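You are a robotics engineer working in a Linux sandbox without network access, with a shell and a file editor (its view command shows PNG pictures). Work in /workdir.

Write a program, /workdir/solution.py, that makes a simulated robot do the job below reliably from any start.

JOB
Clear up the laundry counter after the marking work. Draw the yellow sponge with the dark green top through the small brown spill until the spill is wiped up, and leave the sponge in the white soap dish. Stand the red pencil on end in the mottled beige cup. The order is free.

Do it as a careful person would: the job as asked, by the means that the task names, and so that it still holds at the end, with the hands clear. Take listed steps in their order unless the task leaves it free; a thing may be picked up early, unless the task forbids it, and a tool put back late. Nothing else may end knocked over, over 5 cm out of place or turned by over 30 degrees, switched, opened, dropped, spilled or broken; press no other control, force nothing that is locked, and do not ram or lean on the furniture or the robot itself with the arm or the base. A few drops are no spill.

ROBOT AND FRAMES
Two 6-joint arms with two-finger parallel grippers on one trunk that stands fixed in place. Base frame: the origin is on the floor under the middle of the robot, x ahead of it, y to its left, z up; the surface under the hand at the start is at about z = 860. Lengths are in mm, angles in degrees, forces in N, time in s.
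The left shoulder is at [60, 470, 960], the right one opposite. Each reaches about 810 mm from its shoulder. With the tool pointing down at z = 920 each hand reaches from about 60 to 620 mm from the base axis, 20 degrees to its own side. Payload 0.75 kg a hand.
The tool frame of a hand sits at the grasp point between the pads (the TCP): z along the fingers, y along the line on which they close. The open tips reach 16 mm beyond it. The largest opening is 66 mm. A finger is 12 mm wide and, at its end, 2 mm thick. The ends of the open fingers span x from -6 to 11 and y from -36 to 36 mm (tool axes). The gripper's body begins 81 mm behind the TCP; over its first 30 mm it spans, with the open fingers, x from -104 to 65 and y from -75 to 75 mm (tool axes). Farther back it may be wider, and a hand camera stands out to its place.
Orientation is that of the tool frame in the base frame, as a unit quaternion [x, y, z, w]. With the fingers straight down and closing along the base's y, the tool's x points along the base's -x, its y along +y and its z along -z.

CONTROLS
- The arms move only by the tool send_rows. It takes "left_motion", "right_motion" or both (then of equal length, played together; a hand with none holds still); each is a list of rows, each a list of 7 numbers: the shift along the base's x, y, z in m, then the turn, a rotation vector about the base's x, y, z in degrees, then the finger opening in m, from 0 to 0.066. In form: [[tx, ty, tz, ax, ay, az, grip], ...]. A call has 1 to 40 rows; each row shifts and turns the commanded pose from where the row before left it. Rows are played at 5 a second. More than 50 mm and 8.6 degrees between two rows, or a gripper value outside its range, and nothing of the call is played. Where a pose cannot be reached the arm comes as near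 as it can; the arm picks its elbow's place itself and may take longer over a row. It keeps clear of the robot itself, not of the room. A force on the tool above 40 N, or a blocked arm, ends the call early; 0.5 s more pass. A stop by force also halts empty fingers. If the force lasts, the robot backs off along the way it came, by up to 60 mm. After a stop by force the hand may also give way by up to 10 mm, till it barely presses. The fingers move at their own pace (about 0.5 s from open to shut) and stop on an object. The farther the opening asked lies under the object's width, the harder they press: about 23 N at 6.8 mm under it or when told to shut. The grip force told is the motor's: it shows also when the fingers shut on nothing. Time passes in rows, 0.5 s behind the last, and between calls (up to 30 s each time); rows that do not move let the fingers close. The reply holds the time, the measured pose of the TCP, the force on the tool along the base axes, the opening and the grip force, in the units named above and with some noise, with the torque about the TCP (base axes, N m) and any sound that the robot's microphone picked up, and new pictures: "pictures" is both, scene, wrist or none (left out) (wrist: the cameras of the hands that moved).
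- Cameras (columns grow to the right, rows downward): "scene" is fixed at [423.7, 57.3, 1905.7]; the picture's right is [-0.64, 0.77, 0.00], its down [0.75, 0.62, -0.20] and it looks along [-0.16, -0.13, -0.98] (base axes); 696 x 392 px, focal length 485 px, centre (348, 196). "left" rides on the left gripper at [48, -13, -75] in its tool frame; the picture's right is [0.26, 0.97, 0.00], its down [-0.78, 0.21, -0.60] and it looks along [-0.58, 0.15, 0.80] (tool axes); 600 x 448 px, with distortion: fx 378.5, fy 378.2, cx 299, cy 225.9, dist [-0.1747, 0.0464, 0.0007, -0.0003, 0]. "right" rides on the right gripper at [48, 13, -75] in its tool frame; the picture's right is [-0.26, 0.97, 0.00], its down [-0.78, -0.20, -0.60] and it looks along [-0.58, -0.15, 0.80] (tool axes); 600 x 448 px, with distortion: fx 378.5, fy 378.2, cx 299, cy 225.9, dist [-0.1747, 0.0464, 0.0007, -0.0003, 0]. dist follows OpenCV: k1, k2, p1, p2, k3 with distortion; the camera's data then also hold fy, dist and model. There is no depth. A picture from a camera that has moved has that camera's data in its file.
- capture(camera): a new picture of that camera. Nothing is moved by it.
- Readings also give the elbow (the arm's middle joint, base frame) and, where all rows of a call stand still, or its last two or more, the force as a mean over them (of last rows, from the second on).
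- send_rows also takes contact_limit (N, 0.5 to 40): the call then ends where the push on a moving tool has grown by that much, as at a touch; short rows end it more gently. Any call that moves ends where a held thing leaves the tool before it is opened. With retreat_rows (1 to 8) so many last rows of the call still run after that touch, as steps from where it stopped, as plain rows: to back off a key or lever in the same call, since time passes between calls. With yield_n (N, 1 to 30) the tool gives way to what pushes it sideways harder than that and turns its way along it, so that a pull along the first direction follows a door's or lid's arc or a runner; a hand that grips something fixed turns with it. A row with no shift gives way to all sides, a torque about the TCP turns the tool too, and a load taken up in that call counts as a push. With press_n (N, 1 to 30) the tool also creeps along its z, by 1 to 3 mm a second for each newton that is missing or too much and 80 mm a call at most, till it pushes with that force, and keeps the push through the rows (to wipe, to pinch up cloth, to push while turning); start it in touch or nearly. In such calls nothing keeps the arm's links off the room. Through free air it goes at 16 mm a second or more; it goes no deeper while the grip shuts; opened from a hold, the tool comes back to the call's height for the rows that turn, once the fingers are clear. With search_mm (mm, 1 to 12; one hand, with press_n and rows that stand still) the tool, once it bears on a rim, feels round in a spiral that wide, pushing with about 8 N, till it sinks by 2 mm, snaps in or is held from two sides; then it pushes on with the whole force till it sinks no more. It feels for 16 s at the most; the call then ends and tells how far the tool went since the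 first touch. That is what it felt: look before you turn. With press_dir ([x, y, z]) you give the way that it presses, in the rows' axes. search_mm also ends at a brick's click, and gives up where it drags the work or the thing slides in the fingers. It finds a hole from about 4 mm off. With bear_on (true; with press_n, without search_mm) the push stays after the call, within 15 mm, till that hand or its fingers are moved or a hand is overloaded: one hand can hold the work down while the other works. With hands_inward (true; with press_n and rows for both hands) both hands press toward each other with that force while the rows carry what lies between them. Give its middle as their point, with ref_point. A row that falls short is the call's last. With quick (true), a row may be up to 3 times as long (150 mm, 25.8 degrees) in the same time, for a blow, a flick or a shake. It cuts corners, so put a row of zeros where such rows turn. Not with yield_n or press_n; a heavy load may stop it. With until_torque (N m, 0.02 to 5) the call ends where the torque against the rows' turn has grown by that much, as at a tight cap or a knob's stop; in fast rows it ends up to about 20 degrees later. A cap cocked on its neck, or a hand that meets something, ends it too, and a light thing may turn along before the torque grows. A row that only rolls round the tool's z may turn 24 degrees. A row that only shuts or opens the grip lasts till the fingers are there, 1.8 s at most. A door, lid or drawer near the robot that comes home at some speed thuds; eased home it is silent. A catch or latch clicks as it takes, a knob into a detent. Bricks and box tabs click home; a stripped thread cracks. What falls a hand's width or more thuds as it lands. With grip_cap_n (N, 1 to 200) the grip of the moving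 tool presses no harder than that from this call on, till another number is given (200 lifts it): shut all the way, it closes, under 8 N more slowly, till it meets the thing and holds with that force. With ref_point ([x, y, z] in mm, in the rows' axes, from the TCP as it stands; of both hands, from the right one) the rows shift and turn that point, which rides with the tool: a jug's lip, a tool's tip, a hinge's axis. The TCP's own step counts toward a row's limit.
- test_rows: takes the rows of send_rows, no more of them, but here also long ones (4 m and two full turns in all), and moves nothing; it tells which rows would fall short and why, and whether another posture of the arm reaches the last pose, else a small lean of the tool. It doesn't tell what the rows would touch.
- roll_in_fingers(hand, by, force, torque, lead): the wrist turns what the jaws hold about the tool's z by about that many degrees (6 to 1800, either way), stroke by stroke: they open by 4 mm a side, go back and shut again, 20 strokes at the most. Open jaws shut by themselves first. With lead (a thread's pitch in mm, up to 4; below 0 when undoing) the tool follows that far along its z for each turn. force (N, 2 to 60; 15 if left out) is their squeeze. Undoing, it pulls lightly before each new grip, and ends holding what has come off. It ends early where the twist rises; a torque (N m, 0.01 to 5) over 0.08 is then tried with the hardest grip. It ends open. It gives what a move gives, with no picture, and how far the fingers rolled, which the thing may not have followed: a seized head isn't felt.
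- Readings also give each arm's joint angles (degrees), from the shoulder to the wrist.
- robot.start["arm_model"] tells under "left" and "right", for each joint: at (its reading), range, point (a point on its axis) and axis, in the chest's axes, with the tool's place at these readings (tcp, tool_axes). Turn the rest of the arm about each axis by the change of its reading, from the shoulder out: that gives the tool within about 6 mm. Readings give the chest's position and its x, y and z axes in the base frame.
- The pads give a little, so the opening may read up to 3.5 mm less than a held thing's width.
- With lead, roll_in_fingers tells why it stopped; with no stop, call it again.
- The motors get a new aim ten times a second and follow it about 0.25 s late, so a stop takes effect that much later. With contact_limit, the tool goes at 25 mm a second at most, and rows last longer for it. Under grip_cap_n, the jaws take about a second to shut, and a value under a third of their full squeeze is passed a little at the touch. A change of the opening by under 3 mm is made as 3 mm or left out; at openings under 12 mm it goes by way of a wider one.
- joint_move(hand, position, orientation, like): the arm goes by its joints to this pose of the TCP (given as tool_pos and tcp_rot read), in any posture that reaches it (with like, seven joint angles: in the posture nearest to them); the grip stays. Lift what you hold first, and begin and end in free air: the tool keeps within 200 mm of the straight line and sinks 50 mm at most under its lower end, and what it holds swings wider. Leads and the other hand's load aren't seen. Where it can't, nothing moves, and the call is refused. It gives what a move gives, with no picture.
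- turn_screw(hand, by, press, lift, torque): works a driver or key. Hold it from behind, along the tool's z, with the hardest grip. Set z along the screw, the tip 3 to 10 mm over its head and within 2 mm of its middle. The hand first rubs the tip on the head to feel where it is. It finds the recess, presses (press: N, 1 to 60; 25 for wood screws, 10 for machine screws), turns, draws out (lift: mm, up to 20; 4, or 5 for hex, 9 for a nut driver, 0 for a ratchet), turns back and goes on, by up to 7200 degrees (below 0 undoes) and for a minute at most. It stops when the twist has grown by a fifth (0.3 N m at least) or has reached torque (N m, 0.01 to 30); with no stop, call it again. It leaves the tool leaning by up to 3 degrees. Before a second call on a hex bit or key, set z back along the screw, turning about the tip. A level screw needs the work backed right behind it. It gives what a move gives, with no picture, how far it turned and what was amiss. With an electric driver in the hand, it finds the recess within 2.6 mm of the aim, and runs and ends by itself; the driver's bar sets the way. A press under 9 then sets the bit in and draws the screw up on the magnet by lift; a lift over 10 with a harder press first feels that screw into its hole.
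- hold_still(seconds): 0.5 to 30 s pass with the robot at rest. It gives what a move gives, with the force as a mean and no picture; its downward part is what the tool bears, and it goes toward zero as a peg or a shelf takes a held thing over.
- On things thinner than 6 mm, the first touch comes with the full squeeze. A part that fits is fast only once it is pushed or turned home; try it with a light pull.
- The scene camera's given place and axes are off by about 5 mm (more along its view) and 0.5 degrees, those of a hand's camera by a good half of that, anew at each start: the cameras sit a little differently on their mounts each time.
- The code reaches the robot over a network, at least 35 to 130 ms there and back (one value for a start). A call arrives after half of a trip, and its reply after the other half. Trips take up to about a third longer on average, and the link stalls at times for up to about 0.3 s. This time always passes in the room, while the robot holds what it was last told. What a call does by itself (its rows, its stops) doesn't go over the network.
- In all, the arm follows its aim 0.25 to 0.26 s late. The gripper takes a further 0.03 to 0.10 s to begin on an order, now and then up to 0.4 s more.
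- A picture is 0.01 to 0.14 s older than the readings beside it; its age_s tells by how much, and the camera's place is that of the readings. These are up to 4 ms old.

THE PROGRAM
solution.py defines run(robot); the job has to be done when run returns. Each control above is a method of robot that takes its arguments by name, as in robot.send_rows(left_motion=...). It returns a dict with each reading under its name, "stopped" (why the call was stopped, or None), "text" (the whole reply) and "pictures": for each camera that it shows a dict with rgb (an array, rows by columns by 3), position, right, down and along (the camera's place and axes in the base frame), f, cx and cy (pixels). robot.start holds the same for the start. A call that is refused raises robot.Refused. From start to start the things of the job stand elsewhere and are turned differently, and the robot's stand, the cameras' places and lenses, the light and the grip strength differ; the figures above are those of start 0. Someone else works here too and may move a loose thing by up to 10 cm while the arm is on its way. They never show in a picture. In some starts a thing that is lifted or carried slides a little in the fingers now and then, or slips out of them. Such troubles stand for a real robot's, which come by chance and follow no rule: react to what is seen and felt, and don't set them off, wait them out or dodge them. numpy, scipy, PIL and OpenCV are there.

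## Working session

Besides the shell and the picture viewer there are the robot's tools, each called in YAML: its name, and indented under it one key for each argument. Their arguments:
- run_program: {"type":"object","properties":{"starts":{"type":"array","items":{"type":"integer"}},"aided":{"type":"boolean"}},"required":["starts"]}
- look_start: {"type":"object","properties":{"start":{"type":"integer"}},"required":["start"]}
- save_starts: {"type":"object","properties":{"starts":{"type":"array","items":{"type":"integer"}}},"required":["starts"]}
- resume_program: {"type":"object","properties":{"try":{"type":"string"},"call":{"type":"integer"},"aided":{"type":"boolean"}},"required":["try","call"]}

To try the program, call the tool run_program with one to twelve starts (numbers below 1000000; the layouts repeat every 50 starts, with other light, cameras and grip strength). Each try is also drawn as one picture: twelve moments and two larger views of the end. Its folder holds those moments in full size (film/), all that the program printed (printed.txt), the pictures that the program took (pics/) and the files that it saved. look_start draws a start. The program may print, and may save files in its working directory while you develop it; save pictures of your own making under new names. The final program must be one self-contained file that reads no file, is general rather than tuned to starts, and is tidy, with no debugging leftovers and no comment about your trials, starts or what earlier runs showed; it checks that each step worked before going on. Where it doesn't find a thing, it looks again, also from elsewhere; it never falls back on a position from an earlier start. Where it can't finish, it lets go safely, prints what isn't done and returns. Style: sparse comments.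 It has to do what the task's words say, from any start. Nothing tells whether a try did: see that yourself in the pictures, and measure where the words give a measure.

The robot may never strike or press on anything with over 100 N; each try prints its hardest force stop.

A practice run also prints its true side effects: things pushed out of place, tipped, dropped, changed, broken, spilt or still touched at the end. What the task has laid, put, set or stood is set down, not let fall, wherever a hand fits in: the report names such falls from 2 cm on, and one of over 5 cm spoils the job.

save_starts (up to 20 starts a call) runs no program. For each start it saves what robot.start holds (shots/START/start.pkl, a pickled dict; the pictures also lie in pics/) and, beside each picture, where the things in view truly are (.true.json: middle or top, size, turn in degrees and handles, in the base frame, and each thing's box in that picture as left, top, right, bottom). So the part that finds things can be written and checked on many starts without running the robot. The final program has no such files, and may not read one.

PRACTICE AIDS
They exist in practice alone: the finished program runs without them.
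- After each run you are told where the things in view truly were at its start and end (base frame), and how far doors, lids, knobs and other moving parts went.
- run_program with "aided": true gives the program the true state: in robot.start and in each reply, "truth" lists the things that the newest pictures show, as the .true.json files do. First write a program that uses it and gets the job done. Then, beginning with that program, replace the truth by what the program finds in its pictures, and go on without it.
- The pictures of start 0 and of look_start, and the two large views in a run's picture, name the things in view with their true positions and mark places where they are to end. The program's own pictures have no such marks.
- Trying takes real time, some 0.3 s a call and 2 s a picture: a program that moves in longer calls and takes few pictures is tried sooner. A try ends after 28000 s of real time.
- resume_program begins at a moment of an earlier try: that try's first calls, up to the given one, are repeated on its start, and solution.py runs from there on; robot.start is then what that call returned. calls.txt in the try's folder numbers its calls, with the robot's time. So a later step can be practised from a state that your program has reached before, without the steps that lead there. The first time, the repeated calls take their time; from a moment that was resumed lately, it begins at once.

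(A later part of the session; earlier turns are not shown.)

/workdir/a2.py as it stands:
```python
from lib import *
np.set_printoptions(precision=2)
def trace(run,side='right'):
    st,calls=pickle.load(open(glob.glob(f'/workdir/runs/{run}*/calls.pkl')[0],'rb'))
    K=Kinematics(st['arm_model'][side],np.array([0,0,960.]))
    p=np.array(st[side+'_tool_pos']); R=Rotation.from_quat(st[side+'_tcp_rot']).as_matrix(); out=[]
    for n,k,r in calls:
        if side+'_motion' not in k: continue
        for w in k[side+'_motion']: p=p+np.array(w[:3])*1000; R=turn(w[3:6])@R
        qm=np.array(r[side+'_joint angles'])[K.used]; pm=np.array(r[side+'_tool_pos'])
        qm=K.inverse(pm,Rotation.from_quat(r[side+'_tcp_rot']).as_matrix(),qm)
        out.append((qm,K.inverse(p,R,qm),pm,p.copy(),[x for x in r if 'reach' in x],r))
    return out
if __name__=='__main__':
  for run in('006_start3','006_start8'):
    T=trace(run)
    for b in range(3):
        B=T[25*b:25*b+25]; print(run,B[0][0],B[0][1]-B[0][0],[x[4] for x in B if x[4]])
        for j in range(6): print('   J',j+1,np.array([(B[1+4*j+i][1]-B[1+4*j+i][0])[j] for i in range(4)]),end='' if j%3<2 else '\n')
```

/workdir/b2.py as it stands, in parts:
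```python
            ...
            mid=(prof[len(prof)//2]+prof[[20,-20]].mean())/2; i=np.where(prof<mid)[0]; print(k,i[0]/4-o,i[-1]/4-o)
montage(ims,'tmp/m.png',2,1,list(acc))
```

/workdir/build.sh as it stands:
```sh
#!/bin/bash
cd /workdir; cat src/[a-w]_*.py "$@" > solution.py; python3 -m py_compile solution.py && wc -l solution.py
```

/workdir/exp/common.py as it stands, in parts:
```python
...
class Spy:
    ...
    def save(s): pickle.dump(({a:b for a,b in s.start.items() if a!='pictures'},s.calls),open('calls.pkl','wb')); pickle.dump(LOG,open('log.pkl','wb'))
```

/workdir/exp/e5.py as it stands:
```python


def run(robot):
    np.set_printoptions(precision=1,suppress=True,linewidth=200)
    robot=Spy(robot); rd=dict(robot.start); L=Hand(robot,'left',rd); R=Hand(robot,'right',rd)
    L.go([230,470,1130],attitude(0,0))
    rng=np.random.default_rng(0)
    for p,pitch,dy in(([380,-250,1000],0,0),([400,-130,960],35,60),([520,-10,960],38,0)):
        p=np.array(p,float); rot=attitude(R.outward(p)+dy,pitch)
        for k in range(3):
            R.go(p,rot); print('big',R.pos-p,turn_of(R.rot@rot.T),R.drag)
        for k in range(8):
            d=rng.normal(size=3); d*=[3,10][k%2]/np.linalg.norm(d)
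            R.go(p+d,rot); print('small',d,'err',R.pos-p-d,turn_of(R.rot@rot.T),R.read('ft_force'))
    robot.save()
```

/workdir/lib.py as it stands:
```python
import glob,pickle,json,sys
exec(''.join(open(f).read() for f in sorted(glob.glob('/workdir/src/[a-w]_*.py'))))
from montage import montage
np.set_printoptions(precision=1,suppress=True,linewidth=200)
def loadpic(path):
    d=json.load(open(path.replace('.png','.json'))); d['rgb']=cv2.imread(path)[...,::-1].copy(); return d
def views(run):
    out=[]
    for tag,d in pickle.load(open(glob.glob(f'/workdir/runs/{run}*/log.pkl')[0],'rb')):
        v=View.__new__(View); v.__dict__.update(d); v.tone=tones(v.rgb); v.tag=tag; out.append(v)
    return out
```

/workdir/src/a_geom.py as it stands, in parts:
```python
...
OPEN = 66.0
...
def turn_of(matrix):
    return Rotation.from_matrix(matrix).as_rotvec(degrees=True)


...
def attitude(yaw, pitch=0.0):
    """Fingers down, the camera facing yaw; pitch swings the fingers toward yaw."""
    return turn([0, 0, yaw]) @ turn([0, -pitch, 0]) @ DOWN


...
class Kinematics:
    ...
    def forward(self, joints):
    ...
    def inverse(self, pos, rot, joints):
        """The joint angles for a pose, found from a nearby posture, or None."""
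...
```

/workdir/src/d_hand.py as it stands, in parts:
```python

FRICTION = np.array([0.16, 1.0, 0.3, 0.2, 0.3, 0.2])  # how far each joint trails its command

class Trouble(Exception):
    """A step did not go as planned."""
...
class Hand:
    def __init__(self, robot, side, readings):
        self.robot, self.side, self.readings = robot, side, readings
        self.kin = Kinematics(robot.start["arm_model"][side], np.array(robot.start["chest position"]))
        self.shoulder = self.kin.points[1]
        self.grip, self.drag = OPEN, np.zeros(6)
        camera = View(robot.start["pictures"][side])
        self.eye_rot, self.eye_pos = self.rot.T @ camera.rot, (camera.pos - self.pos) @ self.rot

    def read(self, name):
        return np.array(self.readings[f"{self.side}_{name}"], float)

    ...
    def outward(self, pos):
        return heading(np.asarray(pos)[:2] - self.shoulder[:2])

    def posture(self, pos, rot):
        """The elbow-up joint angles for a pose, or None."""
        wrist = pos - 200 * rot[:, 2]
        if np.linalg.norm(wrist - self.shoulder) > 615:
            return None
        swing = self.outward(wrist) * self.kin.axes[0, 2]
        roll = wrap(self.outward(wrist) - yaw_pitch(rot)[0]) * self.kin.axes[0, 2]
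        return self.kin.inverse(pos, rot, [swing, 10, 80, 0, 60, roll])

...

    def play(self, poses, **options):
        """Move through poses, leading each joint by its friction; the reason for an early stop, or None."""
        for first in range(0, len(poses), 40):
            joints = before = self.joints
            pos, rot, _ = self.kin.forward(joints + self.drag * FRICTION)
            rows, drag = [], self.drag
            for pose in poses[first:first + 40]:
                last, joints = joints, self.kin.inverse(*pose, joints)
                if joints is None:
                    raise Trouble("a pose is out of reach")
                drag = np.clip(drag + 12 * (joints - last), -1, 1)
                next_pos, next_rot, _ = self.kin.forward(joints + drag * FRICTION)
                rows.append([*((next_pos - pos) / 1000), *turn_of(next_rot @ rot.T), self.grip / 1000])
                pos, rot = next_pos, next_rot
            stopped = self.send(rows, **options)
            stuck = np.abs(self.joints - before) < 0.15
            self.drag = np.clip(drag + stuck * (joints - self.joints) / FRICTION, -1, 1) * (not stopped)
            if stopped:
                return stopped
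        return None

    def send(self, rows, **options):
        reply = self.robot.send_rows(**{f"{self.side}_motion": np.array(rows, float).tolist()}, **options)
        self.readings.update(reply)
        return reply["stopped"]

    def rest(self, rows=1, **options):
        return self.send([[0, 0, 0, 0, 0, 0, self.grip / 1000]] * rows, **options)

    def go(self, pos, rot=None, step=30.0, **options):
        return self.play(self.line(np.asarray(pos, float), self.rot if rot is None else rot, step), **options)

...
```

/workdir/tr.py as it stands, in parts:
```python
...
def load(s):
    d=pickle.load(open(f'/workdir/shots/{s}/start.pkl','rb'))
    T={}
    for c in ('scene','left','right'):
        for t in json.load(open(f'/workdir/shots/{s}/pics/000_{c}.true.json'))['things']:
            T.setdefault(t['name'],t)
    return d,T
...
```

```bash
cd /workdir && python3 - <<'E'
from a2 import *
T=trace('007')
for i,t in enumerate(T):
    d=t[0]-T[i-1][0] if i else t[0]*0
    print(i,'dq',d,'lag',t[1]-t[0],t[5]['right_ft_force'],t[4])
E
```

```text
0 dq [ 0.  0.  0.  0.  0. -0.] lag [ 0.39  1.18 -0.11 -0.65 -0.74  0.42] [1.4, 1.6, 7.1] []
1 dq [ 0.44  0.29 -0.43 -0.97 -0.29  0.71] lag [ 0.85  1.03 -0.69 -1.07 -0.95  0.9 ] [-12.7, -9.6, -4.1] []
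2 dq [ 0.21 -0.03 -0.04 -0.21 -0.22  0.25] lag [ 0.79 -1.09 -0.52 -0.86 -0.97  0.74] [0.8, -1.2, -6.9] []
3 dq [-0.15 -0.34 -0.15  0.67  0.29 -0.74] lag [ 0.43 -0.97 -0.93 -0.9  -0.13  0.77] [0.4, 0.4, -8.7] []
4 dq [-0.96 -0.74  0.2  -0.65  0.38 -0.49] lag [ 0.35 -0.81 -0.35 -1.07  0.03  0.68] [13.8, 11.9, 1.5] []
5 dq [ 0.88  1.3  -0.21  0.43 -0.86  1.06] lag [ 0.82  1.38 -1.23 -0.91 -0.4   1.08] [-12.2, -9.3, -4.0] []
6 dq [ 0.33 -1.79  1.97 -0.26 -0.22  0.48] lag [ 0.91 -1.02  0.01 -1.29 -0.52  0.85] [14.6, 9.1, 3.0] []
7 dq [ 0.33  0.7  -0.31 -0.37 -0.04 -0.22] lag [ 0.58  1.31 -1.23 -0.77 -0.42  0.33] [-11.5, -9.3, -4.4] []
8 dq [-0.6  -0.53  0.68  0.63 -0.47 -0.35] lag [ 0.33 -1.06  0.05 -0.69 -0.77  0.4 ] [13.9, 11.7, 3.4] []
9 dq [ 0.21  1.21 -1.95 -0.22  0.8   0.4 ] lag [ 0.77  1.46 -1.28 -1.08  0.05  0.67] [-11.6, -9.6, -5.3] []
10 dq [-1.28  1.38 -2.15 -0.05  1.03 -1.89] lag [ 0.39  0.96 -0.82 -1.   -0.19  0.59] [-13.8, -9.0, -6.6] []
11 dq [ -2.1   11.51  -0.58  38.66 -15.29 -86.81] lag [ 0.31  0.39 -0.28  0.13 -1.82 -0.28] [-15.0, -8.2, -2.8] []
12 dq [ 0.62  0.16 -0.27 -1.03 -1.71  0.25] lag [ 0.61 -2.27  0.66 -0.45 -2.16  0.15] [13.0, 6.6, -1.7] []
13 dq [ 0.01 -0.74  0.2  -0.29  0.77 -0.06] lag [ 0.48 -2.27  0.9  -0.26 -2.01  0.23] [15.6, 10.7, -2.3] []
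14 dq [-0.15 -0.02 -0.06  0.46 -1.02 -0.33] lag [ 0.25  0.21  0.29 -0.08 -2.13  0.16] [-5.3, -3.7, 2.5] []
15 dq [ 0.21 -1.51  2.72  0.08 -0.05  0.42] lag [ 0.6  -2.11  0.82 -0.59 -1.92  0.18] [16.6, 10.0, -0.8] []
16 dq [ 0.1   0.76 -1.41 -0.66  0.68 -0.04] lag [ 0.5   0.17  0.08 -0.13 -1.96 -0.32] [-14.1, -9.5, -2.1] []
17 dq [-0.37  1.97 -3.5  -0.2   1.07  0.84] lag [ 0.22  0.18 -0.33 -0.16 -1.68  0.26] [-15.1, -8.6, -3.0] []
18 dq [-0.01 -0.92  1.74  0.95 -0.74 -0.9 ] lag [ 0.81 -2.52  1.21 -0.25 -2.59  0.17] [17.5, 9.7, -0.2] []
19 dq [-0.81 -0.35 -0.21 -0.83  1.1   0.24] lag [ 0.46 -2.38  0.21 -0.6  -1.91  0.32] [-0.2, 1.7, -9.1] []
20 dq [ 0.98  0.3  -0.2   0.24 -1.23  0.2 ] lag [ 0.76 -0.15  0.81 -0.19 -2.53  0.32] [-5.1, -4.4, 2.4] []
21 dq [ 0.81 -0.09  0.02 -0.7   0.43  1.7 ] lag [ 0.69 -2.37  0.18 -0.29 -1.82 -0.04] [3.2, 1.9, -6.7] []
22 dq [ 12.91  19.2  -29.64 -39.04 -20.33  86.97] lag [ 0.7   1.19 -2.43 -2.23  0.97  2.05] [-16.6, -18.5, -3.3] []
23 dq [-0.41  0.34 -0.66  1.92 -0.33 -0.65] lag [ 0.25 -1.37 -1.   -1.51 -0.3   1.6 ] [0.4, 1.0, -3.3] []
24 dq [-0.12 -0.04  0.42  0.55 -0.71  0.11] lag [ 0.23 -1.98 -0.46 -1.6  -0.26  1.26] [20.7, 21.7, -0.6] []
25 dq [-0.01 -0.04  0.03  0.01  0.09 -0.66] lag [ 0.16 -0.8  -1.82 -1.58  0.88  1.39] [-3.6, -2.6, -5.5] []
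26 dq [ 0.48 -2.01  1.44 -0.74  0.2   1.44] lag [ 0.67 -2.13 -0.35 -1.94 -0.18  1.66] [21.0, 20.1, 0.9] []
27 dq [-0.19 -0.1   0.58  0.79 -1.13 -1.2 ] lag [ 0.3   0.87 -1.68 -1.87  0.44  1.7 ] [-2.9, -2.5, 1.5] []
28 dq [-1.31  0.61  0.35  0.78 -0.46 -1.35] lag [ 0.35  1.36 -1.95 -1.9   0.6   1.72] [-3.2, -1.9, 2.9] []
29 dq [ 0.93  0.47 -0.6  -1.38  1.59  1.54] lag [ 0.64  1.39 -2.93 -1.64  1.14  1.71] [-17.4, -18.2, -3.5] []
30 dq [ 1.05  0.36 -0.32 -0.11 -1.13  1.35] lag [ 0.63  1.25 -2.68 -2.02  0.48  1.69] [-9.8, -10.6, -0.2] []
31 dq [-0.84  0.72 -2.14  0.29  1.49 -1.37] lag [ 0.14  1.34 -2.94 -1.2   1.17  1.03] [-18.4, -18.4, -3.3] []
32 dq [ 0.49 -1.27  2.83 -0.5  -1.16  0.95] lag [ 0.59 -1.67 -1.59 -1.56  0.4   1.51] [19.7, 20.8, 0.9] []
```

```bash
cd /workdir && python3 - <<'E'
from a2 import *
T=trace('007')
st,calls=pickle.load(open(glob.glob(f'/workdir/runs/007*/calls.pkl')[0],'rb'))
K=Kinematics(st['arm_model']['right'],np.array([0,0,960.]))
for i,t in enumerate(T):
    d=t[0]-T[i-1][0] if i else t[0]*0
    J=K.forward(t[0])[2]; F=np.array(t[5]['right_ft_force']); M=np.array(t[5]['right_wrist_torque'])
    tau=-(np.degrees(J[:3]).T@F/1000+J[3:].T@M)
    print(i,'dq',d,'lag',t[1]-t[0],'tau',tau)
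print(T[27][5]['text'])
E
```

```text
0 dq [ 0.  0.  0.  0.  0. -0.] lag [ 0.39  1.18 -0.11 -0.65 -0.74  0.42] tau [-0.23  2.34  2.28 -0.    0.08  0.02]
1 dq [ 0.44  0.29 -0.43 -0.97 -0.29  0.71] lag [ 0.85  1.03 -0.69 -1.07 -0.95  0.9 ] tau [ 0.28 -1.05 -5.3   0.06 -3.25  0.01]
2 dq [ 0.21 -0.03 -0.04 -0.21 -0.22  0.25] lag [ 0.79 -1.09 -0.52 -0.86 -0.97  0.74] tau [ 0.53 -3.04 -2.4   0.21 -0.36  0.03]
3 dq [-0.15 -0.34 -0.15  0.67  0.29 -0.74] lag [ 0.43 -0.97 -0.93 -0.9  -0.13  0.77] tau [-0.07 -3.02 -2.06  0.08  0.48  0.03]
4 dq [-0.96 -0.74  0.2  -0.65  0.38 -0.49] lag [ 0.35 -0.81 -0.35 -1.07  0.03  0.68] tau [-0.88  0.1   5.26 -0.55  3.97 -0.03]
5 dq [ 0.88  1.3  -0.21  0.43 -0.86  1.06] lag [ 0.82  1.38 -1.23 -0.91 -0.4   1.08] tau [ 0.29 -1.36 -5.43  0.27 -3.45  0.01]
6 dq [ 0.33 -1.79  1.97 -0.26 -0.22  0.48] lag [ 0.91 -1.02  0.01 -1.29 -0.52  0.85] tau [0.29 0.22 5.01 0.05 3.21 0.02]
7 dq [ 0.33  0.7  -0.31 -0.37 -0.04 -0.22] lag [ 0.58  1.31 -1.23 -0.77 -0.42  0.33] tau [ 0.48 -1.36 -5.28  0.05 -3.17 -0.07]
8 dq [-0.6  -0.53  0.68  0.63 -0.47 -0.35] lag [ 0.33 -1.06  0.05 -0.69 -0.77  0.4 ] tau [-0.69  0.26  5.27 -0.26  3.26  0.02]
9 dq [ 0.21  1.21 -1.95 -0.22  0.8   0.4 ] lag [ 0.77  1.46 -1.28 -1.08  0.05  0.67] tau [ 0.5  -1.13 -5.01  0.16 -2.66  0.01]
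10 dq [-1.28  1.38 -2.15 -0.05  1.03 -1.89] lag [ 0.39  0.96 -0.82 -1.   -0.19  0.59] tau [-0.03 -1.57 -5.68  0.05 -2.93  0.01]
11 dq [ -2.1   11.51  -0.58  38.66 -15.29 -86.81] lag [ 0.31  0.39 -0.28  0.13 -1.82 -0.28] tau [-2.19 -1.11 -5.18  0.97 -3.06  0.06]
12 dq [ 0.62  0.16 -0.27 -1.03 -1.71  0.25] lag [ 0.61 -2.27  0.66 -0.45 -2.16  0.15] tau [ 1.99 -1.02  3.07 -0.31  2.49 -0.03]
13 dq [ 0.01 -0.74  0.2  -0.29  0.77 -0.06] lag [ 0.48 -2.27  0.9  -0.26 -2.01  0.23] tau [ 1.91 -0.82  4.54 -0.68  3.94 -0.05]
14 dq [-0.15 -0.02 -0.06  0.46 -1.02 -0.33] lag [ 0.25  0.21  0.29 -0.08 -2.13  0.16] tau [-0.79  0.9  -1.19  0.11 -1.58  0.04]
15 dq [ 0.21 -1.51  2.72  0.08 -0.05  0.42] lag [ 0.6  -2.11  0.82 -0.59 -1.92  0.18] tau [ 2.26 -0.44  4.89 -0.61  3.67 -0.04]
16 dq [ 0.1   0.76 -1.41 -0.66  0.68 -0.04] lag [ 0.5   0.17  0.08 -0.13 -1.96 -0.32] tau [-1.32 -0.68 -4.9   0.79 -2.88 -0.07]
17 dq [-0.37  1.97 -3.5  -0.2   1.07  0.84] lag [ 0.22  0.18 -0.33 -0.16 -1.68  0.26] tau [-1.96 -1.1  -5.18  0.69 -3.07 -0.05]
18 dq [-0.01 -0.92  1.74  0.95 -0.74 -0.9 ] lag [ 0.81 -2.52  1.21 -0.25 -2.59  0.17] tau [ 2.47 -0.44  4.88 -0.45  3.58  0.  ]
19 dq [-0.81 -0.35 -0.21 -0.83  1.1   0.24] lag [ 0.46 -2.38  0.21 -0.6  -1.91  0.32] tau [-0.45 -3.99 -2.42  0.58  0.34 -0.03]
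20 dq [ 0.98  0.3  -0.2   0.24 -1.23  0.2 ] lag [ 0.76 -0.15  0.81 -0.19 -2.53  0.32] tau [-0.48  0.89 -1.24  0.26 -1.57  0.06]
21 dq [ 0.81 -0.09  0.02 -0.7   0.43  1.7 ] lag [ 0.69 -2.37  0.18 -0.29 -1.82 -0.04] tau [ 0.66 -2.89 -0.88  0.63  1.04  0.  ]
22 dq [ 12.91  19.2  -29.64 -39.04 -20.33  86.97] lag [ 0.7   1.19 -2.43 -2.23  0.97  2.05] tau [ 0.85 -1.89 -6.08  0.04 -4.03 -0.05]
23 dq [-0.41  0.34 -0.66  1.92 -0.33 -0.65] lag [ 0.25 -1.37 -1.   -1.51 -0.3   1.6 ] tau [-0.29 -2.24 -1.28  0.04 -0.34  0.07]
24 dq [-0.12 -0.04  0.42  0.55 -0.71  0.11] lag [ 0.23 -1.98 -0.46 -1.6  -0.26  1.26] tau [-0.45 -0.69  5.39 -0.03  4.26  0.04]
25 dq [-0.01 -0.04  0.03  0.01  0.09 -0.66] lag [ 0.16 -0.8  -1.82 -1.58  0.88  1.39] tau [-0.42 -3.3  -2.89 -0.05 -1.07  0.  ]
26 dq [ 0.48 -2.01  1.44 -0.74  0.2   1.44] lag [ 0.67 -2.13 -0.35 -1.94 -0.18  1.66] tau [ 0.54  0.15  5.95  0.02  4.49 -0.07]
27 dq [-0.19 -0.1   0.58  0.79 -1.13 -1.2 ] lag [ 0.3   0.87 -1.68 -1.87  0.44  1.7 ] tau [-0.2   0.99 -0.14  0.04 -0.42  0.05]
28 dq [-1.31  0.61  0.35  0.78 -0.46 -1.35] lag [ 0.35  1.36 -1.95 -1.9   0.6   1.72] tau [-0.59  2.02  0.62 -0.06 -0.07  0.06]
29 dq [ 0.93  0.47 -0.6  -1.38  1.59  1.54] lag [ 0.64  1.39 -2.93 -1.64  1.14  1.71] tau [ 0.41 -2.06 -6.36 -0.01 -4.13 -0.05]
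30 dq [ 1.05  0.36 -0.32 -0.11 -1.13  1.35] lag [ 0.63  1.25 -2.68 -2.02  0.48  1.69] tau [ 0.26 -0.59 -3.45 -0.01 -2.7  -0.05]
31 dq [-0.84  0.72 -2.14  0.29  1.49 -1.37] lag [ 0.14  1.34 -2.94 -1.2   1.17  1.03] tau [ 0.02 -1.84 -6.23  0.06 -4.2   0.02]
32 dq [ 0.49 -1.27  2.83 -0.5  -1.16  0.95] lag [ 0.59 -1.67 -1.59 -1.56  0.4   1.51] tau [-0.36  0.28  5.9  -0.12  4.25 -0.03]
clock: 29.9
left_tool_pos: [225.8, 471.0, 1136.3]
left_tcp_rot: [-0.001, 1.0, -0.008, 0.002]
left_ft_force: [2.4, 0.5, 2.4]
left_wrist_torque: [-0.01, -0.04, 0.03]
left_gripper_width: 66.0
left_gripper_force: 0.1
left_joint angles: [-1.4, -34.3, 0.0, 105.9, 0.9, 108.2, -1.1]
left_elbow: [-60.0, 467.2, 1241.1]
right_tool_pos: [515.2, -9.4, 968.2]
right_tcp_rot: [-0.363, 0.87, 0.129, 0.307]
right_ft_force: [-2.9, -2.5, 1.5]
right_wrist_torque: [-0.07, -0.05, 0.0]
right_gripper_width: 66.0
right_gripper_force: 0.0
right_joint angles: [45.3, 36.2, 0.0, 62.0, 0.2, 42.9, -0.2]
right_elbow: [218.0, -309.9, 1166.9]
right joints allow a turn about the tool's z of: [170.0, -170.0]
chest position: [-0.0, -0.0, 960.1]
chest axes: [[1.0, 0.0, 0.0], [0.0, 1.0, 0.0], [0.0, 0.0, 1.0]]
```

```bash
cd /workdir && cat > a3.py <<'E'
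from a2 import *
import matplotlib; matplotlib.use('Agg'); import matplotlib.pyplot as plt
fig,ax=plt.subplots(3,6,figsize=(20,10))
for row,run in enumerate(('006_start3','006_start8','007')):
    T=trace(run)
    st,calls=pickle.load(open(glob.glob(f'/workdir/runs/{run}*/calls.pkl')[0],'rb'))
    K=Kinematics(st['arm_model']['right'],np.array([0,0,960.]))
    A=[];B=[]
    for i,t in enumerate(T):
        p,R,J=K.forward(t[0]); F=np.array(t[5]['right_ft_force']); M=np.array(t[5]['right_wrist_torque'])
        Jw=np.degrees(J[:3])+np.cross(J[3:].T,-200*R[:,2]).T
        tau=-(Jw.T@F/1000+J[3:].T@M)
        A.append(t[1]-t[0]);B.append(tau)
    A=np.array(A);B=np.array(B); n=len(A)//3
    for j in range(6):
        for b in range(3): ax[row,j].plot(A[b*n:b*n+n,j],B[b*n:b*n+n,j],'o')
        ax[row,j].grid()
plt.tight_layout();plt.savefig('tmp/m.png',dpi=80)
E
python3 a3.py
```

```text
Traceback (most recent call last):
  File "/workdir/a3.py", line 2, in <module>
    import matplotlib; matplotlib.use('Agg'); import matplotlib.pyplot as plt
    ^^^^^^^^^^^^^^^^^
ModuleNotFoundError: No module named 'matplotlib'
```

View /workdir/tmp/m.png

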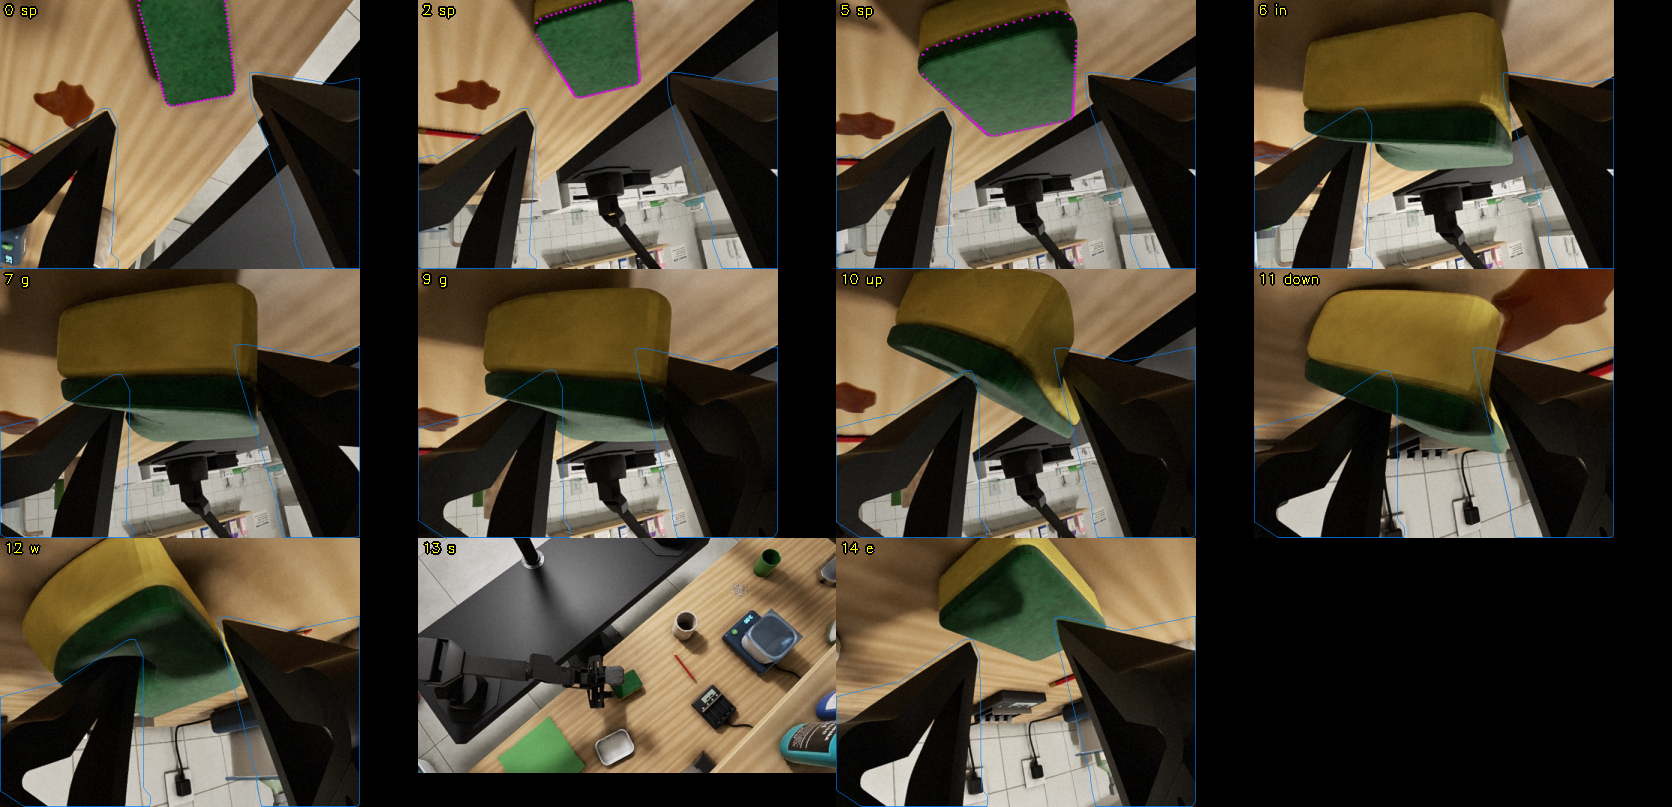

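```bash
cd /workdir && cat > plot.py <<'E'
import cv2,numpy as np
COL=[(200,0,0),(0,140,0),(0,0,220),(0,160,200),(200,0,200),(100,100,100)]
def scatter(series,title='',w=280,h=260,lines=False):
    im=np.full((h,w,3),255,np.uint8); P=np.vstack([np.c_[x,y] for x,y in series]); lo,hi=P.min(0),P.max(0); sp=hi-lo+1e-9
    for k,(x,y) in enumerate(series):
        q=np.int32((np.c_[x,y]-lo)/sp*[w-30,-(h-50)]+[15,h-22])
        for p in q: cv2.circle(im,tuple(map(int,p)),2,COL[k%6],-1)
        if lines: cv2.polylines(im,[q],False,COL[k%6])
    cv2.putText(im,f'{title} y {lo[1]:.2f}..{hi[1]:.2f}',(4,14),0,.42,(0,0,0)); cv2.putText(im,f'x {lo[0]:.2f}..{hi[0]:.2f}',(4,h-5),0,.42,(0,0,0))
    cv2.rectangle(im,(0,0),(w-1,h-1),(0,0,0)); return im
E
python3 - <<'E'
s=open('a3.py').read()
s=s.replace("import matplotlib; matplotlib.use('Agg'); import matplotlib.pyplot as plt","from plot import scatter").replace("fig,ax=plt.subplots(3,6,figsize=(20,10))","rows=[]")
s=s[:s.index("    for j in range(6):")]+"""    rows.append(np.hstack([scatter([(A[b*n:b*n+n,j],B[b*n:b*n+n,j]) for b in range(3)],f'J{j+1}') for j in range(6)]))
cv2.imwrite('tmp/m.png',np.vstack(rows))
"""
open('a3.py','w').write(s)
E
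python3 a3.py
```

```text
(no output)
```

View /workdir/tmp/m.png

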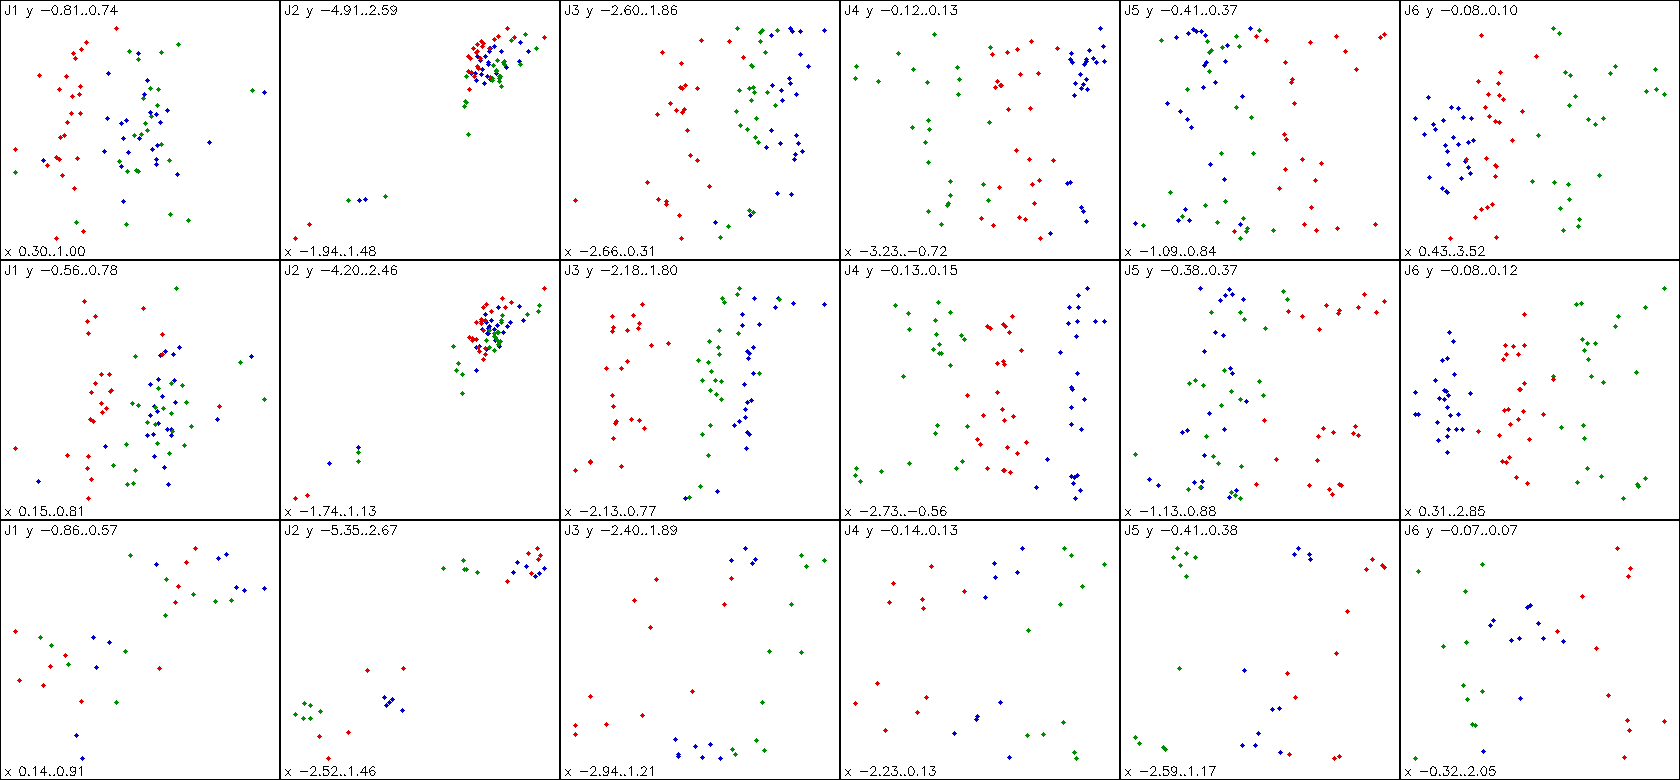

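```bash
cd /workdir && cat > exp/e4.py <<'E'


def run(robot):
    robot=Spy(robot); rd=dict(robot.start); L=Hand(robot,'left',rd); R=Hand(robot,'right',rd)
    L.go([230,470,1130],attitude(0,0))
    for p,pitch in(([380,-250,1000],0),([520,-10,980],38)):
        R.go(p,attitude(R.outward(p),pitch)); R.rest(5)
        for dq,n in(([3,3,3,3,3,3],3),([-3,-3,-3,-3,-3,-3],3),([1,2,-1,1,1,1],1),([-1,-2,1,-1,-1,-1],1),([3,3,3,3,3,3],12),([-3,-3,-3,-3,-3,-3],12)):
            q=R.joints
            a,b=R.kin.forward(q)[:2]; c,e=R.kin.forward(q+dq)[:2]
            row=[*((c-a)/1000/n),*(turn_of(e@b.T)/n),.066]
            R.send([row]*n)
            R.rest(1); R.rest(1); R.rest(10)
    robot.save()
E
./build.sh exp/common.py exp/e4.py
```

```text
607 solution.py
```

run_program:
  starts: [3]

```text
start 3: the program ran to its end; ended at 78 s after 53 calls; force stops 0; side effects: bath sponge was laid on the spill, not wiped over it; picture: runs/008_start3/film.png
truly, at the start (base frame, mm): sponge middle [391.0, -100.0, 876.0]; soap dish middle [529.0, -221.0, 868.0], turned -105.0 degrees; eye pencil middle [490.0, 125.0, 864.0], turned -97.0 degrees; brush cup middle [394.0, 211.0, 905.0], turned 16.0 degrees; ultrasonic cleaner start button middle [521.0, 320.0, 909.0], slid to -0.0 (shut 0.0, open 4.0); ultrasonic cleaner lid middle [608.0, 360.0, 984.0], turned to -0.0 degrees (shut 0.0, open 105.0)
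truly, at the end (base frame, mm): sponge middle [391.0, -100.0, 876.0]; soap dish middle [529.0, -221.0, 868.0], turned -105.0 degrees; eye pencil middle [490.0, 125.0, 864.0], turned -97.0 degrees; brush cup middle [394.0, 211.0, 905.0], turned 16.0 degrees; battery charger middle [650.0, 100.0, 875.0], turned -90.0 degrees; battery charger spring contact middle [689.0, 68.0, 886.0], slid to -0.0 (shut 0.0, open 4.0); battery charger spring contact middle [689.0, 89.0, 886.0], slid to -0.0 (shut 0.0, open 4.0); battery charger spring contact middle [689.0, 110.0, 886.0], slid to -0.0 (shut 0.0, open 4.0); battery charger spring contact middle [689.0, 131.0, 886.0], slid to -0.0 (shut 0.0, open 4.0); ultrasonic cleaner start button middle [521.0, 320.0, 909.0], slid to -0.0 (shut 0.0, open 4.0); mixing cup middle [420.0, 600.0, 903.0], turned -90.0 degrees; hand vacuum middle [750.0, -209.0, 936.0], turned -90.0 degrees; battery charger cord middle [820.0, 135.0, 891.0]; ultrasonic cleaner lid middle [608.0, 360.0, 984.0], turned to -0.0 degrees (shut 0.0, open 105.0); ultrasonic cleaner middle [592.0, 360.0, 920.0], turned -90.0 degrees; battery charger plug middle [888.0, 140.0, 1020.0], turned -90.0 degrees
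truly, parts that move: ultrasonic cleaner start button slides from 0 (shut) to 4 (open) mm: -0 at the start, -0 to -0 on the way, -0 at the end; ultrasonic cleaner lid turns from 0 (shut) to 105 (open) degrees: -0 at the start, -0 to -0 on the way, -0 at the end; hand vacuum power button slides from 0 (shut) to 2 (open) mm: -0 at the start, -0 to -0 on the way, -0 at the end; battery charger spring contact slides from 0 (shut) to 4 (open) mm: -0 at the start, -0 to -0 on the way, -0 at the end
```

```bash
cd /workdir && cat > a4.py <<'E'
from a2 import *
run=sys.argv[1]
T=trace(run)
st,calls=pickle.load(open(glob.glob(f'/workdir/runs/{run}*/calls.pkl')[0],'rb'))
K=Kinematics(st['arm_model']['right'],np.array([0,0,960.]))
for i,t in enumerate(T):
    p,R,J=K.forward(t[0]); F=np.array(t[5]['right_ft_force']); M=np.array(t[5]['right_wrist_torque'])
    Jw=np.degrees(J[:3])+np.cross(J[3:].T,-200*R[:,2]).T
    tau=-(Jw.T@F/1000+J[3:].T@M)
    print(i,t[5]['clock'],'lag',t[1]-t[0],'tau',tau[[0,1,2,4]])
E
python3 a4.py 008
```

```text
0 5.1 lag [ 0.39  1.18 -0.11 -0.65 -0.74  0.42] tau [-0.24  1.95  1.89 -0.31]
1 6.7 lag [ 0.56  1.11 -0.31 -0.8  -0.55  0.51] tau [-0.25  1.66  1.49 -0.29]
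2 7.8 lag [ 0.84  1.15  0.15 -0.38 -0.2   0.77] tau [0.28 2.17 1.92 0.29]
3 8.6 lag [ 0.9   1.12  0.08 -0.57 -0.29  0.76] tau [0.19 1.51 1.74 0.3 ]
4 9.3 lag [ 0.91  1.14  0.02 -0.57 -0.24  0.77] tau [0.54 1.94 1.6  0.26]
5 11.8 lag [ 0.83  1.01  0.01 -0.55 -0.35  0.68] tau [0.18 1.5  1.23 0.25]
6 13.0 lag [ 0.49 -0.96 -0.99 -1.17 -0.8   0.8 ] tau [-0.1  -3.43 -2.54 -0.31]
7 13.7 lag [ 0.45 -0.89 -0.89 -0.99 -0.8   0.73] tau [ 0.01 -3.46 -2.41 -0.34]
8 14.4 lag [ 0.45 -0.92 -0.79 -0.99 -0.86  0.73] tau [-0.54 -3.59 -2.31 -0.33]
9 17.0 lag [ 0.52 -0.79 -0.69 -1.03 -0.83  0.8 ] tau [-0.07 -3.07 -1.55 -0.29]
10 17.8 lag [ 0.82  1.09 -0.9  -0.78 -0.28  0.64] tau [ 0.41  1.9  -2.24  0.39]
11 18.5 lag [ 0.77  1.05 -0.83 -0.78 -0.31  0.59] tau [ 0.78  1.88 -2.01  0.34]
12 19.2 lag [ 0.76  1.04 -0.8  -0.78 -0.33  0.58] tau [ 0.49  1.86 -1.91  0.35]
13 21.8 lag [ 0.73  1.05 -0.73 -0.75 -0.3   0.55] tau [ 0.33  1.53 -1.76  0.24]
14 22.5 lag [ 0.2  -0.92 -0.14 -0.98 -0.44  0.5 ] tau [-0.36 -3.9   1.49 -0.34]
15 23.2 lag [ 0.17 -0.92 -0.12 -0.87 -0.49  0.44] tau [-0.14 -3.28  1.53 -0.35]
16 24.0 lag [ 0.18 -0.91 -0.14 -0.87 -0.49  0.45] tau [-0.37 -3.28  1.54 -0.32]
17 26.5 lag [ 0.21 -0.91 -0.16 -0.87 -0.47  0.49] tau [-0.   -3.67  0.82 -0.27]
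18 29.5 lag [ 0.87  1.38 -0.39 -0.67 -0.2   0.98] tau [0.03 1.74 1.17 0.35]
19 30.2 lag [ 0.81  1.2  -0.43 -0.59 -0.38  0.8 ] tau [0.42 1.71 0.58 0.3 ]
20 30.9 lag [ 0.79  1.2  -0.45 -0.59 -0.36  0.78] tau [0.33 2.06 0.57 0.31]
21 33.5 lag [ 0.83  1.17 -0.49 -0.73 -0.38  0.89] tau [0.06 1.6  0.39 0.26]
22 36.4 lag [ 0.39 -0.94 -0.92 -1.   -0.63  0.89] tau [-0.49 -3.52 -2.38 -0.34]
23 37.2 lag [ 0.46 -0.95 -0.82 -0.99 -0.71  0.85] tau [-0.42 -3.6  -2.15 -0.37]
24 37.9 lag [ 0.48 -0.98 -0.72 -0.99 -0.78  0.88] tau [-0.17 -3.65 -2.21 -0.3 ]
25 40.4 lag [ 0.54 -0.88 -0.65 -1.03 -0.7   0.94] tau [-0.06 -3.54 -1.64 -0.24]
26 43.0 lag [ 0.63  0.51 -0.79 -1.7  -0.88  1.62] tau [ 0.17  2.57 -1.82 -0.36]
27 44.5 lag [ 0.56  0.35 -0.55 -1.49 -0.72  1.39] tau [ 0.44  2.6  -1.62 -0.39]
28 45.7 lag [ 0.37  1.27 -1.2  -0.82  0.63  0.99] tau [0.26 2.25 1.75 0.34]
29 46.4 lag [ 0.33  1.13 -1.21 -0.75  0.55  0.82] tau [0.48 2.45 1.45 0.25]
30 47.2 lag [ 0.36  1.09 -1.18 -0.87  0.45  1.  ] tau [-0.04  2.64  1.43  0.25]
31 49.7 lag [ 0.32  1.19 -1.55 -0.83  0.7   0.91] tau [-0.02  1.86  0.69  0.19]
32 50.8 lag [ 0.25 -2.03 -1.19 -1.77 -0.29  1.2 ] tau [-0.46 -3.56 -2.18 -0.32]
33 51.6 lag [ 0.22 -2.07 -0.88 -1.48 -0.41  1.04] tau [-0.66 -3.16 -2.15 -0.25]
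34 52.3 lag [ 0.26 -1.97 -1.   -1.62 -0.2   1.19] tau [-0.13 -3.46 -2.16 -0.22]
35 54.9 lag [ 0.28 -1.97 -0.68 -1.58 -0.42  1.2 ] tau [-0.38 -3.05 -1.48 -0.17]
36 55.6 lag [ 0.6  -0.11 -1.66 -0.94  0.57  1.19] tau [-0.09  0.54  0.16  0.3 ]
37 56.4 lag [ 0.59 -0.12 -1.7  -1.17  0.54  1.39] tau [ 0.93 -0.42 -0.47  0.33]
38 57.1 lag [ 0.59 -0.12 -1.69 -1.17  0.52  1.39] tau [-0.   -0.26 -0.5   0.34]
39 59.6 lag [ 0.55 -0.13 -1.63 -1.14  0.47  1.34] tau [ 0.14 -0.08 -0.24  0.24]
40 60.5 lag [ 0.31 -1.77 -1.14 -1.63  0.11  1.47] tau [-0.26 -4.66  0.99 -0.18]
41 61.2 lag [ 0.33 -1.68 -1.2  -1.65  0.08  1.49] tau [-0.34 -5.03  0.84 -0.4 ]
42 62.0 lag [ 0.37 -1.66 -1.21 -1.68  0.06  1.55] tau [-0.67 -4.54  1.01 -0.37]
43 64.5 lag [ 0.43 -1.51 -1.46 -1.81  0.31  1.67] tau [-0.3  -4.63  0.54 -0.33]
44 67.5 lag [ 0.49  0.92 -1.75 -1.2   0.8   1.26] tau [-0.1   1.05  1.69 -0.37]
45 68.2 lag [ 0.44  0.89 -1.76 -1.24  0.74  1.23] tau [ 0.46  1.35  1.66 -0.38]
46 68.9 lag [ 0.44  0.9  -1.81 -1.23  0.79  1.22] tau [ 0.56  1.23  1.56 -0.33]
47 71.5 lag [ 0.39  0.76 -1.69 -1.11  0.64  1.07] tau [ 0.34  0.77  0.96 -0.31]
48 74.4 lag [ 0.13 -1.96 -1.43 -1.76 -0.08  1.57] tau [-0.3  -4.65 -2.61  0.11]
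49 75.2 lag [ 0.15 -1.85 -1.54 -1.81  0.09  1.5 ] tau [-0.95 -4.25 -2.2   0.09]
50 75.9 lag [ 0.16 -1.87 -1.42 -1.82 -0.01  1.52] tau [-0.03 -4.17 -2.01  0.13]
51 78.5 lag [ 0.14 -1.79 -1.28 -1.65  0.02  1.35] tau [-0.27 -4.16 -1.74  0.1 ]
```

```bash
cd /workdir && python3 - <<'E'
s=open('src/d_hand.py').read()
old=s[s.index("    def play(self"):s.index("    def send(self")]
new='''    def strain(self):
        """How far each joint trails its command, and how far it does so when sliding back or forth."""
        tcp, rot, jacobian = self.kin.forward(self.joints)
        force, lever = self.read("ft_force"), WRIST * rot[:, 2]
        torque = np.degrees(jacobian[:3]).T @ force + jacobian[3:].T @ (
            1000 * self.read("wrist_torque") - np.cross(lever, force))
        stretch = np.linalg.norm((tcp - lever - self.shoulder)[:2]) - 390
        return -torque / 1000 * SOFTNESS, *((FRICTION + stretch * FRICTION_PER_MM) * SOFTNESS)

    def play(self, poses, **options):
        """Move through poses, leading each joint by its friction; the reason for an early stop, or None."""
        for first in range(0, len(poses), 40):
            rows, joints, (lag, low, high) = [], self.joints, self.strain()
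            pos, rot, _ = self.kin.forward(joints + lag)
            for pose in poses[first:first + 40]:
                last, joints = joints, self.kin.inverse(*pose, joints)
                if joints is None:
                    raise Trouble("a pose is out of reach")
                step = joints - last
                edge = np.where(step > 0, np.maximum(lag, high), np.minimum(lag, low))
                lag = lag + (edge - lag) * np.minimum(np.abs(step) / 0.15, 1)
                next_pos, next_rot, _ = self.kin.forward(joints + lag)
                rows.append([*((next_pos - pos) / 1000), *turn_of(next_rot @ rot.T), self.grip / 1000])
                pos, rot = next_pos, next_rot
            stopped = self.send(rows, **options)
            if stopped:
                return stopped
        return None

'''
s=s.replace(old,new)
s=s.replace("self.grip, self.drag = OPEN, np.zeros(6)","self.grip = OPEN")
s=s.replace("FRICTION = np.array([0.16, 1.0, 0.3, 0.2, 0.3, 0.2])  # how far each joint trails its command",
"""WRIST = 200.0
SOFTNESS = np.array([0.3, 0.4, 0.15, 1.5, 0.6, 0.0])  # degrees per N m, for each joint
FRICTION = np.array([[-0.4, -3.3, -2.1, -0.1, -0.3, 0], [0.4, 1.8, 1.6, 0.1, 0.3, 0]])  # N m
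FRICTION_PER_MM = np.array([[0, -0.006, 0, 0, 0, 0], [0, 0.002, 0, 0, 0, 0]])""")
s=s.replace("pos - 200 * rot","pos - WRIST * rot")
open('src/d_hand.py','w').write(s)
s=open('exp/e5.py').read()
s=s.replace(",R.drag)",")").replace("R.go(p+d,rot); print('small',d,'err',R.pos-p-d,turn_of(R.rot@rot.T),R.read('ft_force'))","R.go(p+d,rot); e=R.pos-p-d; R.go(p+d,rot); e2=R.pos-p-d; R.go(p+d,rot); print('small',d,'err',e,e2,R.pos-p-d)").replace("range(8)","range(6)")
open('exp/e5.py','w').write(s)
E
./build.sh exp/common.py exp/e5.py
```

```text
619 solution.py
```

run_program:
  starts: [5]

```text
start 5: the program ran to its end; ended at 57 s after 64 calls; force stops 0; side effects: bath sponge was laid on the spill, not wiped over it; picture: runs/009_start5/film.png
truly, at the start (base frame, mm): sponge middle [410.0, -4.0, 876.0]; soap dish middle [548.0, -257.0, 868.0], turned 157.0 degrees; eye pencil middle [381.0, 158.0, 864.0], turned -113.0 degrees; brush cup middle [565.0, 187.0, 905.0], turned 49.0 degrees; ultrasonic cleaner start button middle [571.0, 320.0, 909.0], slid to -0.0 (shut 0.0, open 4.0); green wiping cloth middle [462.0, -422.0, 863.0], its own corners [[363.0, -318.0, 863.0], [357.0, -516.0, 863.0], [556.0, -522.0, 864.0], [562.0, -325.0, 865.0]], 100% lying open
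truly, at the end (base frame, mm): sponge middle [410.0, -4.0, 876.0]; soap dish middle [548.0, -257.0, 868.0], turned 157.0 degrees; eye pencil middle [381.0, 158.0, 864.0], turned -113.0 degrees; brush cup middle [565.0, 187.0, 905.0], turned 49.0 degrees; battery charger middle [700.0, 100.0, 875.0], turned -90.0 degrees; battery charger spring contact middle [739.0, 68.0, 886.0], slid to -0.0 (shut 0.0, open 4.0); battery charger spring contact middle [739.0, 89.0, 886.0], slid to -0.0 (shut 0.0, open 4.0); battery charger spring contact middle [739.0, 110.0, 886.0], slid to -0.0 (shut 0.0, open 4.0); battery charger spring contact middle [739.0, 131.0, 886.0], slid to -0.0 (shut 0.0, open 4.0); ultrasonic cleaner start button middle [571.0, 320.0, 909.0], slid to -0.0 (shut 0.0, open 4.0); mixing cup middle [470.0, 600.0, 903.0], turned -90.0 degrees; hand vacuum middle [800.0, -209.0, 936.0], turned -90.0 degrees; battery charger cord middle [870.0, 135.0, 891.0]; ultrasonic cleaner lid middle [658.0, 360.0, 984.0], turned to -0.0 degrees (shut 0.0, open 105.0); ultrasonic cleaner middle [642.0, 360.0, 920.0], turned -90.0 degrees; green wiping cloth middle [462.0, -422.0, 863.0], its own corners [[363.0, -318.0, 863.0], [357.0, -516.0, 863.0], [556.0, -522.0, 864.0], [562.0, -325.0, 865.0]], 100% lying open
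truly, parts that move: ultrasonic cleaner start button slides from 0 (shut) to 4 (open) mm: -0 at the start, -0 to -0 on the way, -0 at the end; battery charger spring contact slides from 0 (shut) to 4 (open) mm: -0 at the start, -0 to -0 on the way, -0 at the end; ultrasonic cleaner lid turns from 0 (shut) to 105 (open) degrees: -0 at the start, -0 to -0 on the way, -0 at the end
big [-5.9 -1.9  2.9] [0.7 0.8 0. ]
big [ 1.  -2.3 -4. ] [-0.6  0.5  0.4]
big [0.9 0.8 0.7] [ 0.3 -0.  -0.3]
small [ 0.6 -0.6  2.9] err [0.3 0.4 1.3] [ 0.8 -0.2  0.9] [ 0.7  0.7 -1.7]
small [ 1.6 -8.2  5.5] err [-0.8  1.3 -0. ] [ 0.4 -0.1  1.3] [-0.5 -0.7 -0.1]
small [ 2.2  1.6 -1.2] err [ 0.9 -1.7 -3.2] [-0.4  0.4  0.2] [-0.7  0.7  0.6]
small [-9.  -4.4  0.3] err [1.  0.9 1.7] [-0.6  0.2  0.2] [-0.2 -0.4 -1.2]
small [-2.6 -0.2 -1.4] err [ 0.1 -1.6 -2.7] [ 0.8 -0.4 -0.3] [-0.1  0.7  2.7]
small [-7.6 -5.6 -3.3] err [-0.7  0.8  2.1] [-0.8 -1.6 -1.4] [ 0.4 -0.8 -1. ]
big [-2.7 -0.1 -2.6] [-0.   1.3  0.2]
big [ 0.9  0.9 -1.3] [0.4 0.2 0.3]
big [ 1.3 -0.1  2. ] [ 0.1 -0.6  0.3]
small [ 1.1  2.8 -0.3] err [-0.8 -1.7 -1.9] [ 0.9  1.4 -0.2] [ 1.   1.5 -0.3]
small [ 8.8 -4.3  2.3] err [-1.5  0.5 -0.5] [-0.8 -0.7 -0.2] [ 0.8 -0.   0.3]
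small [ 2.3  0.2 -1.9] err [2.6 0.7 2.2] [-0.  -0.5  1.4] [-2.2  0.3 -2.3]
small [-8.8 -4.3  2.1] err [1.3 1.2 2.8] [-0.6  0.3 -0.1] [-1.6 -0.1  0.1]
small [-2.9 -0.6 -0.5] err [-0.9  0.2 -0.1] [ 0.4 -0.4 -0.2] [ 1.1 -0.3  0.2]
small [7.9 3.1 5.2] err [-1.8 -0.6 -0.9] [ 1.7 -0.   0.9] [1.3 1.  2. ]
big [-1.6 -2.3 -8.1] [-1.9  0.1  0.2]
big [ 1.3  0.1 -0.7] [ 0.   0.3 -0.3]
big [1.8 0.5 3.8] [ 0.4 -0.5 -0.2]
small [-1.9 -0.4  2.3] err [ 0.6 -0.6  2.1] [-1.4 -0.3 -0.2] [-0.1  0.7  1. ]
small [ 6.  -5.1  6.1] err [-0.9 -0.1 -1.4] [-0.1  0.6  0.4] [1.6 1.  2.5]
small [2.6 1.5 0.5] err [ 1.6 -1.7  1.1] [ 0.  -0.5 -0.4] [-0.1  0.1 -1.5]
small [-1.3  5.9  8. ] err [ 1.2 -1.1 -1.8] [-0.2  1.2  3.6] [0.1 0.3 0.8]
small [2.4 1.7 0.5] err [-2.9  2.8  1. ] [ 0.1 -0.3 -1. ] [ 0.2 -1.4 -1.9]
small [-8.8 -0.   4.8] err [1.3 2.4 3.5] [-1.2  0.2  1.9] [-1.9 -1.1  0. ]
```

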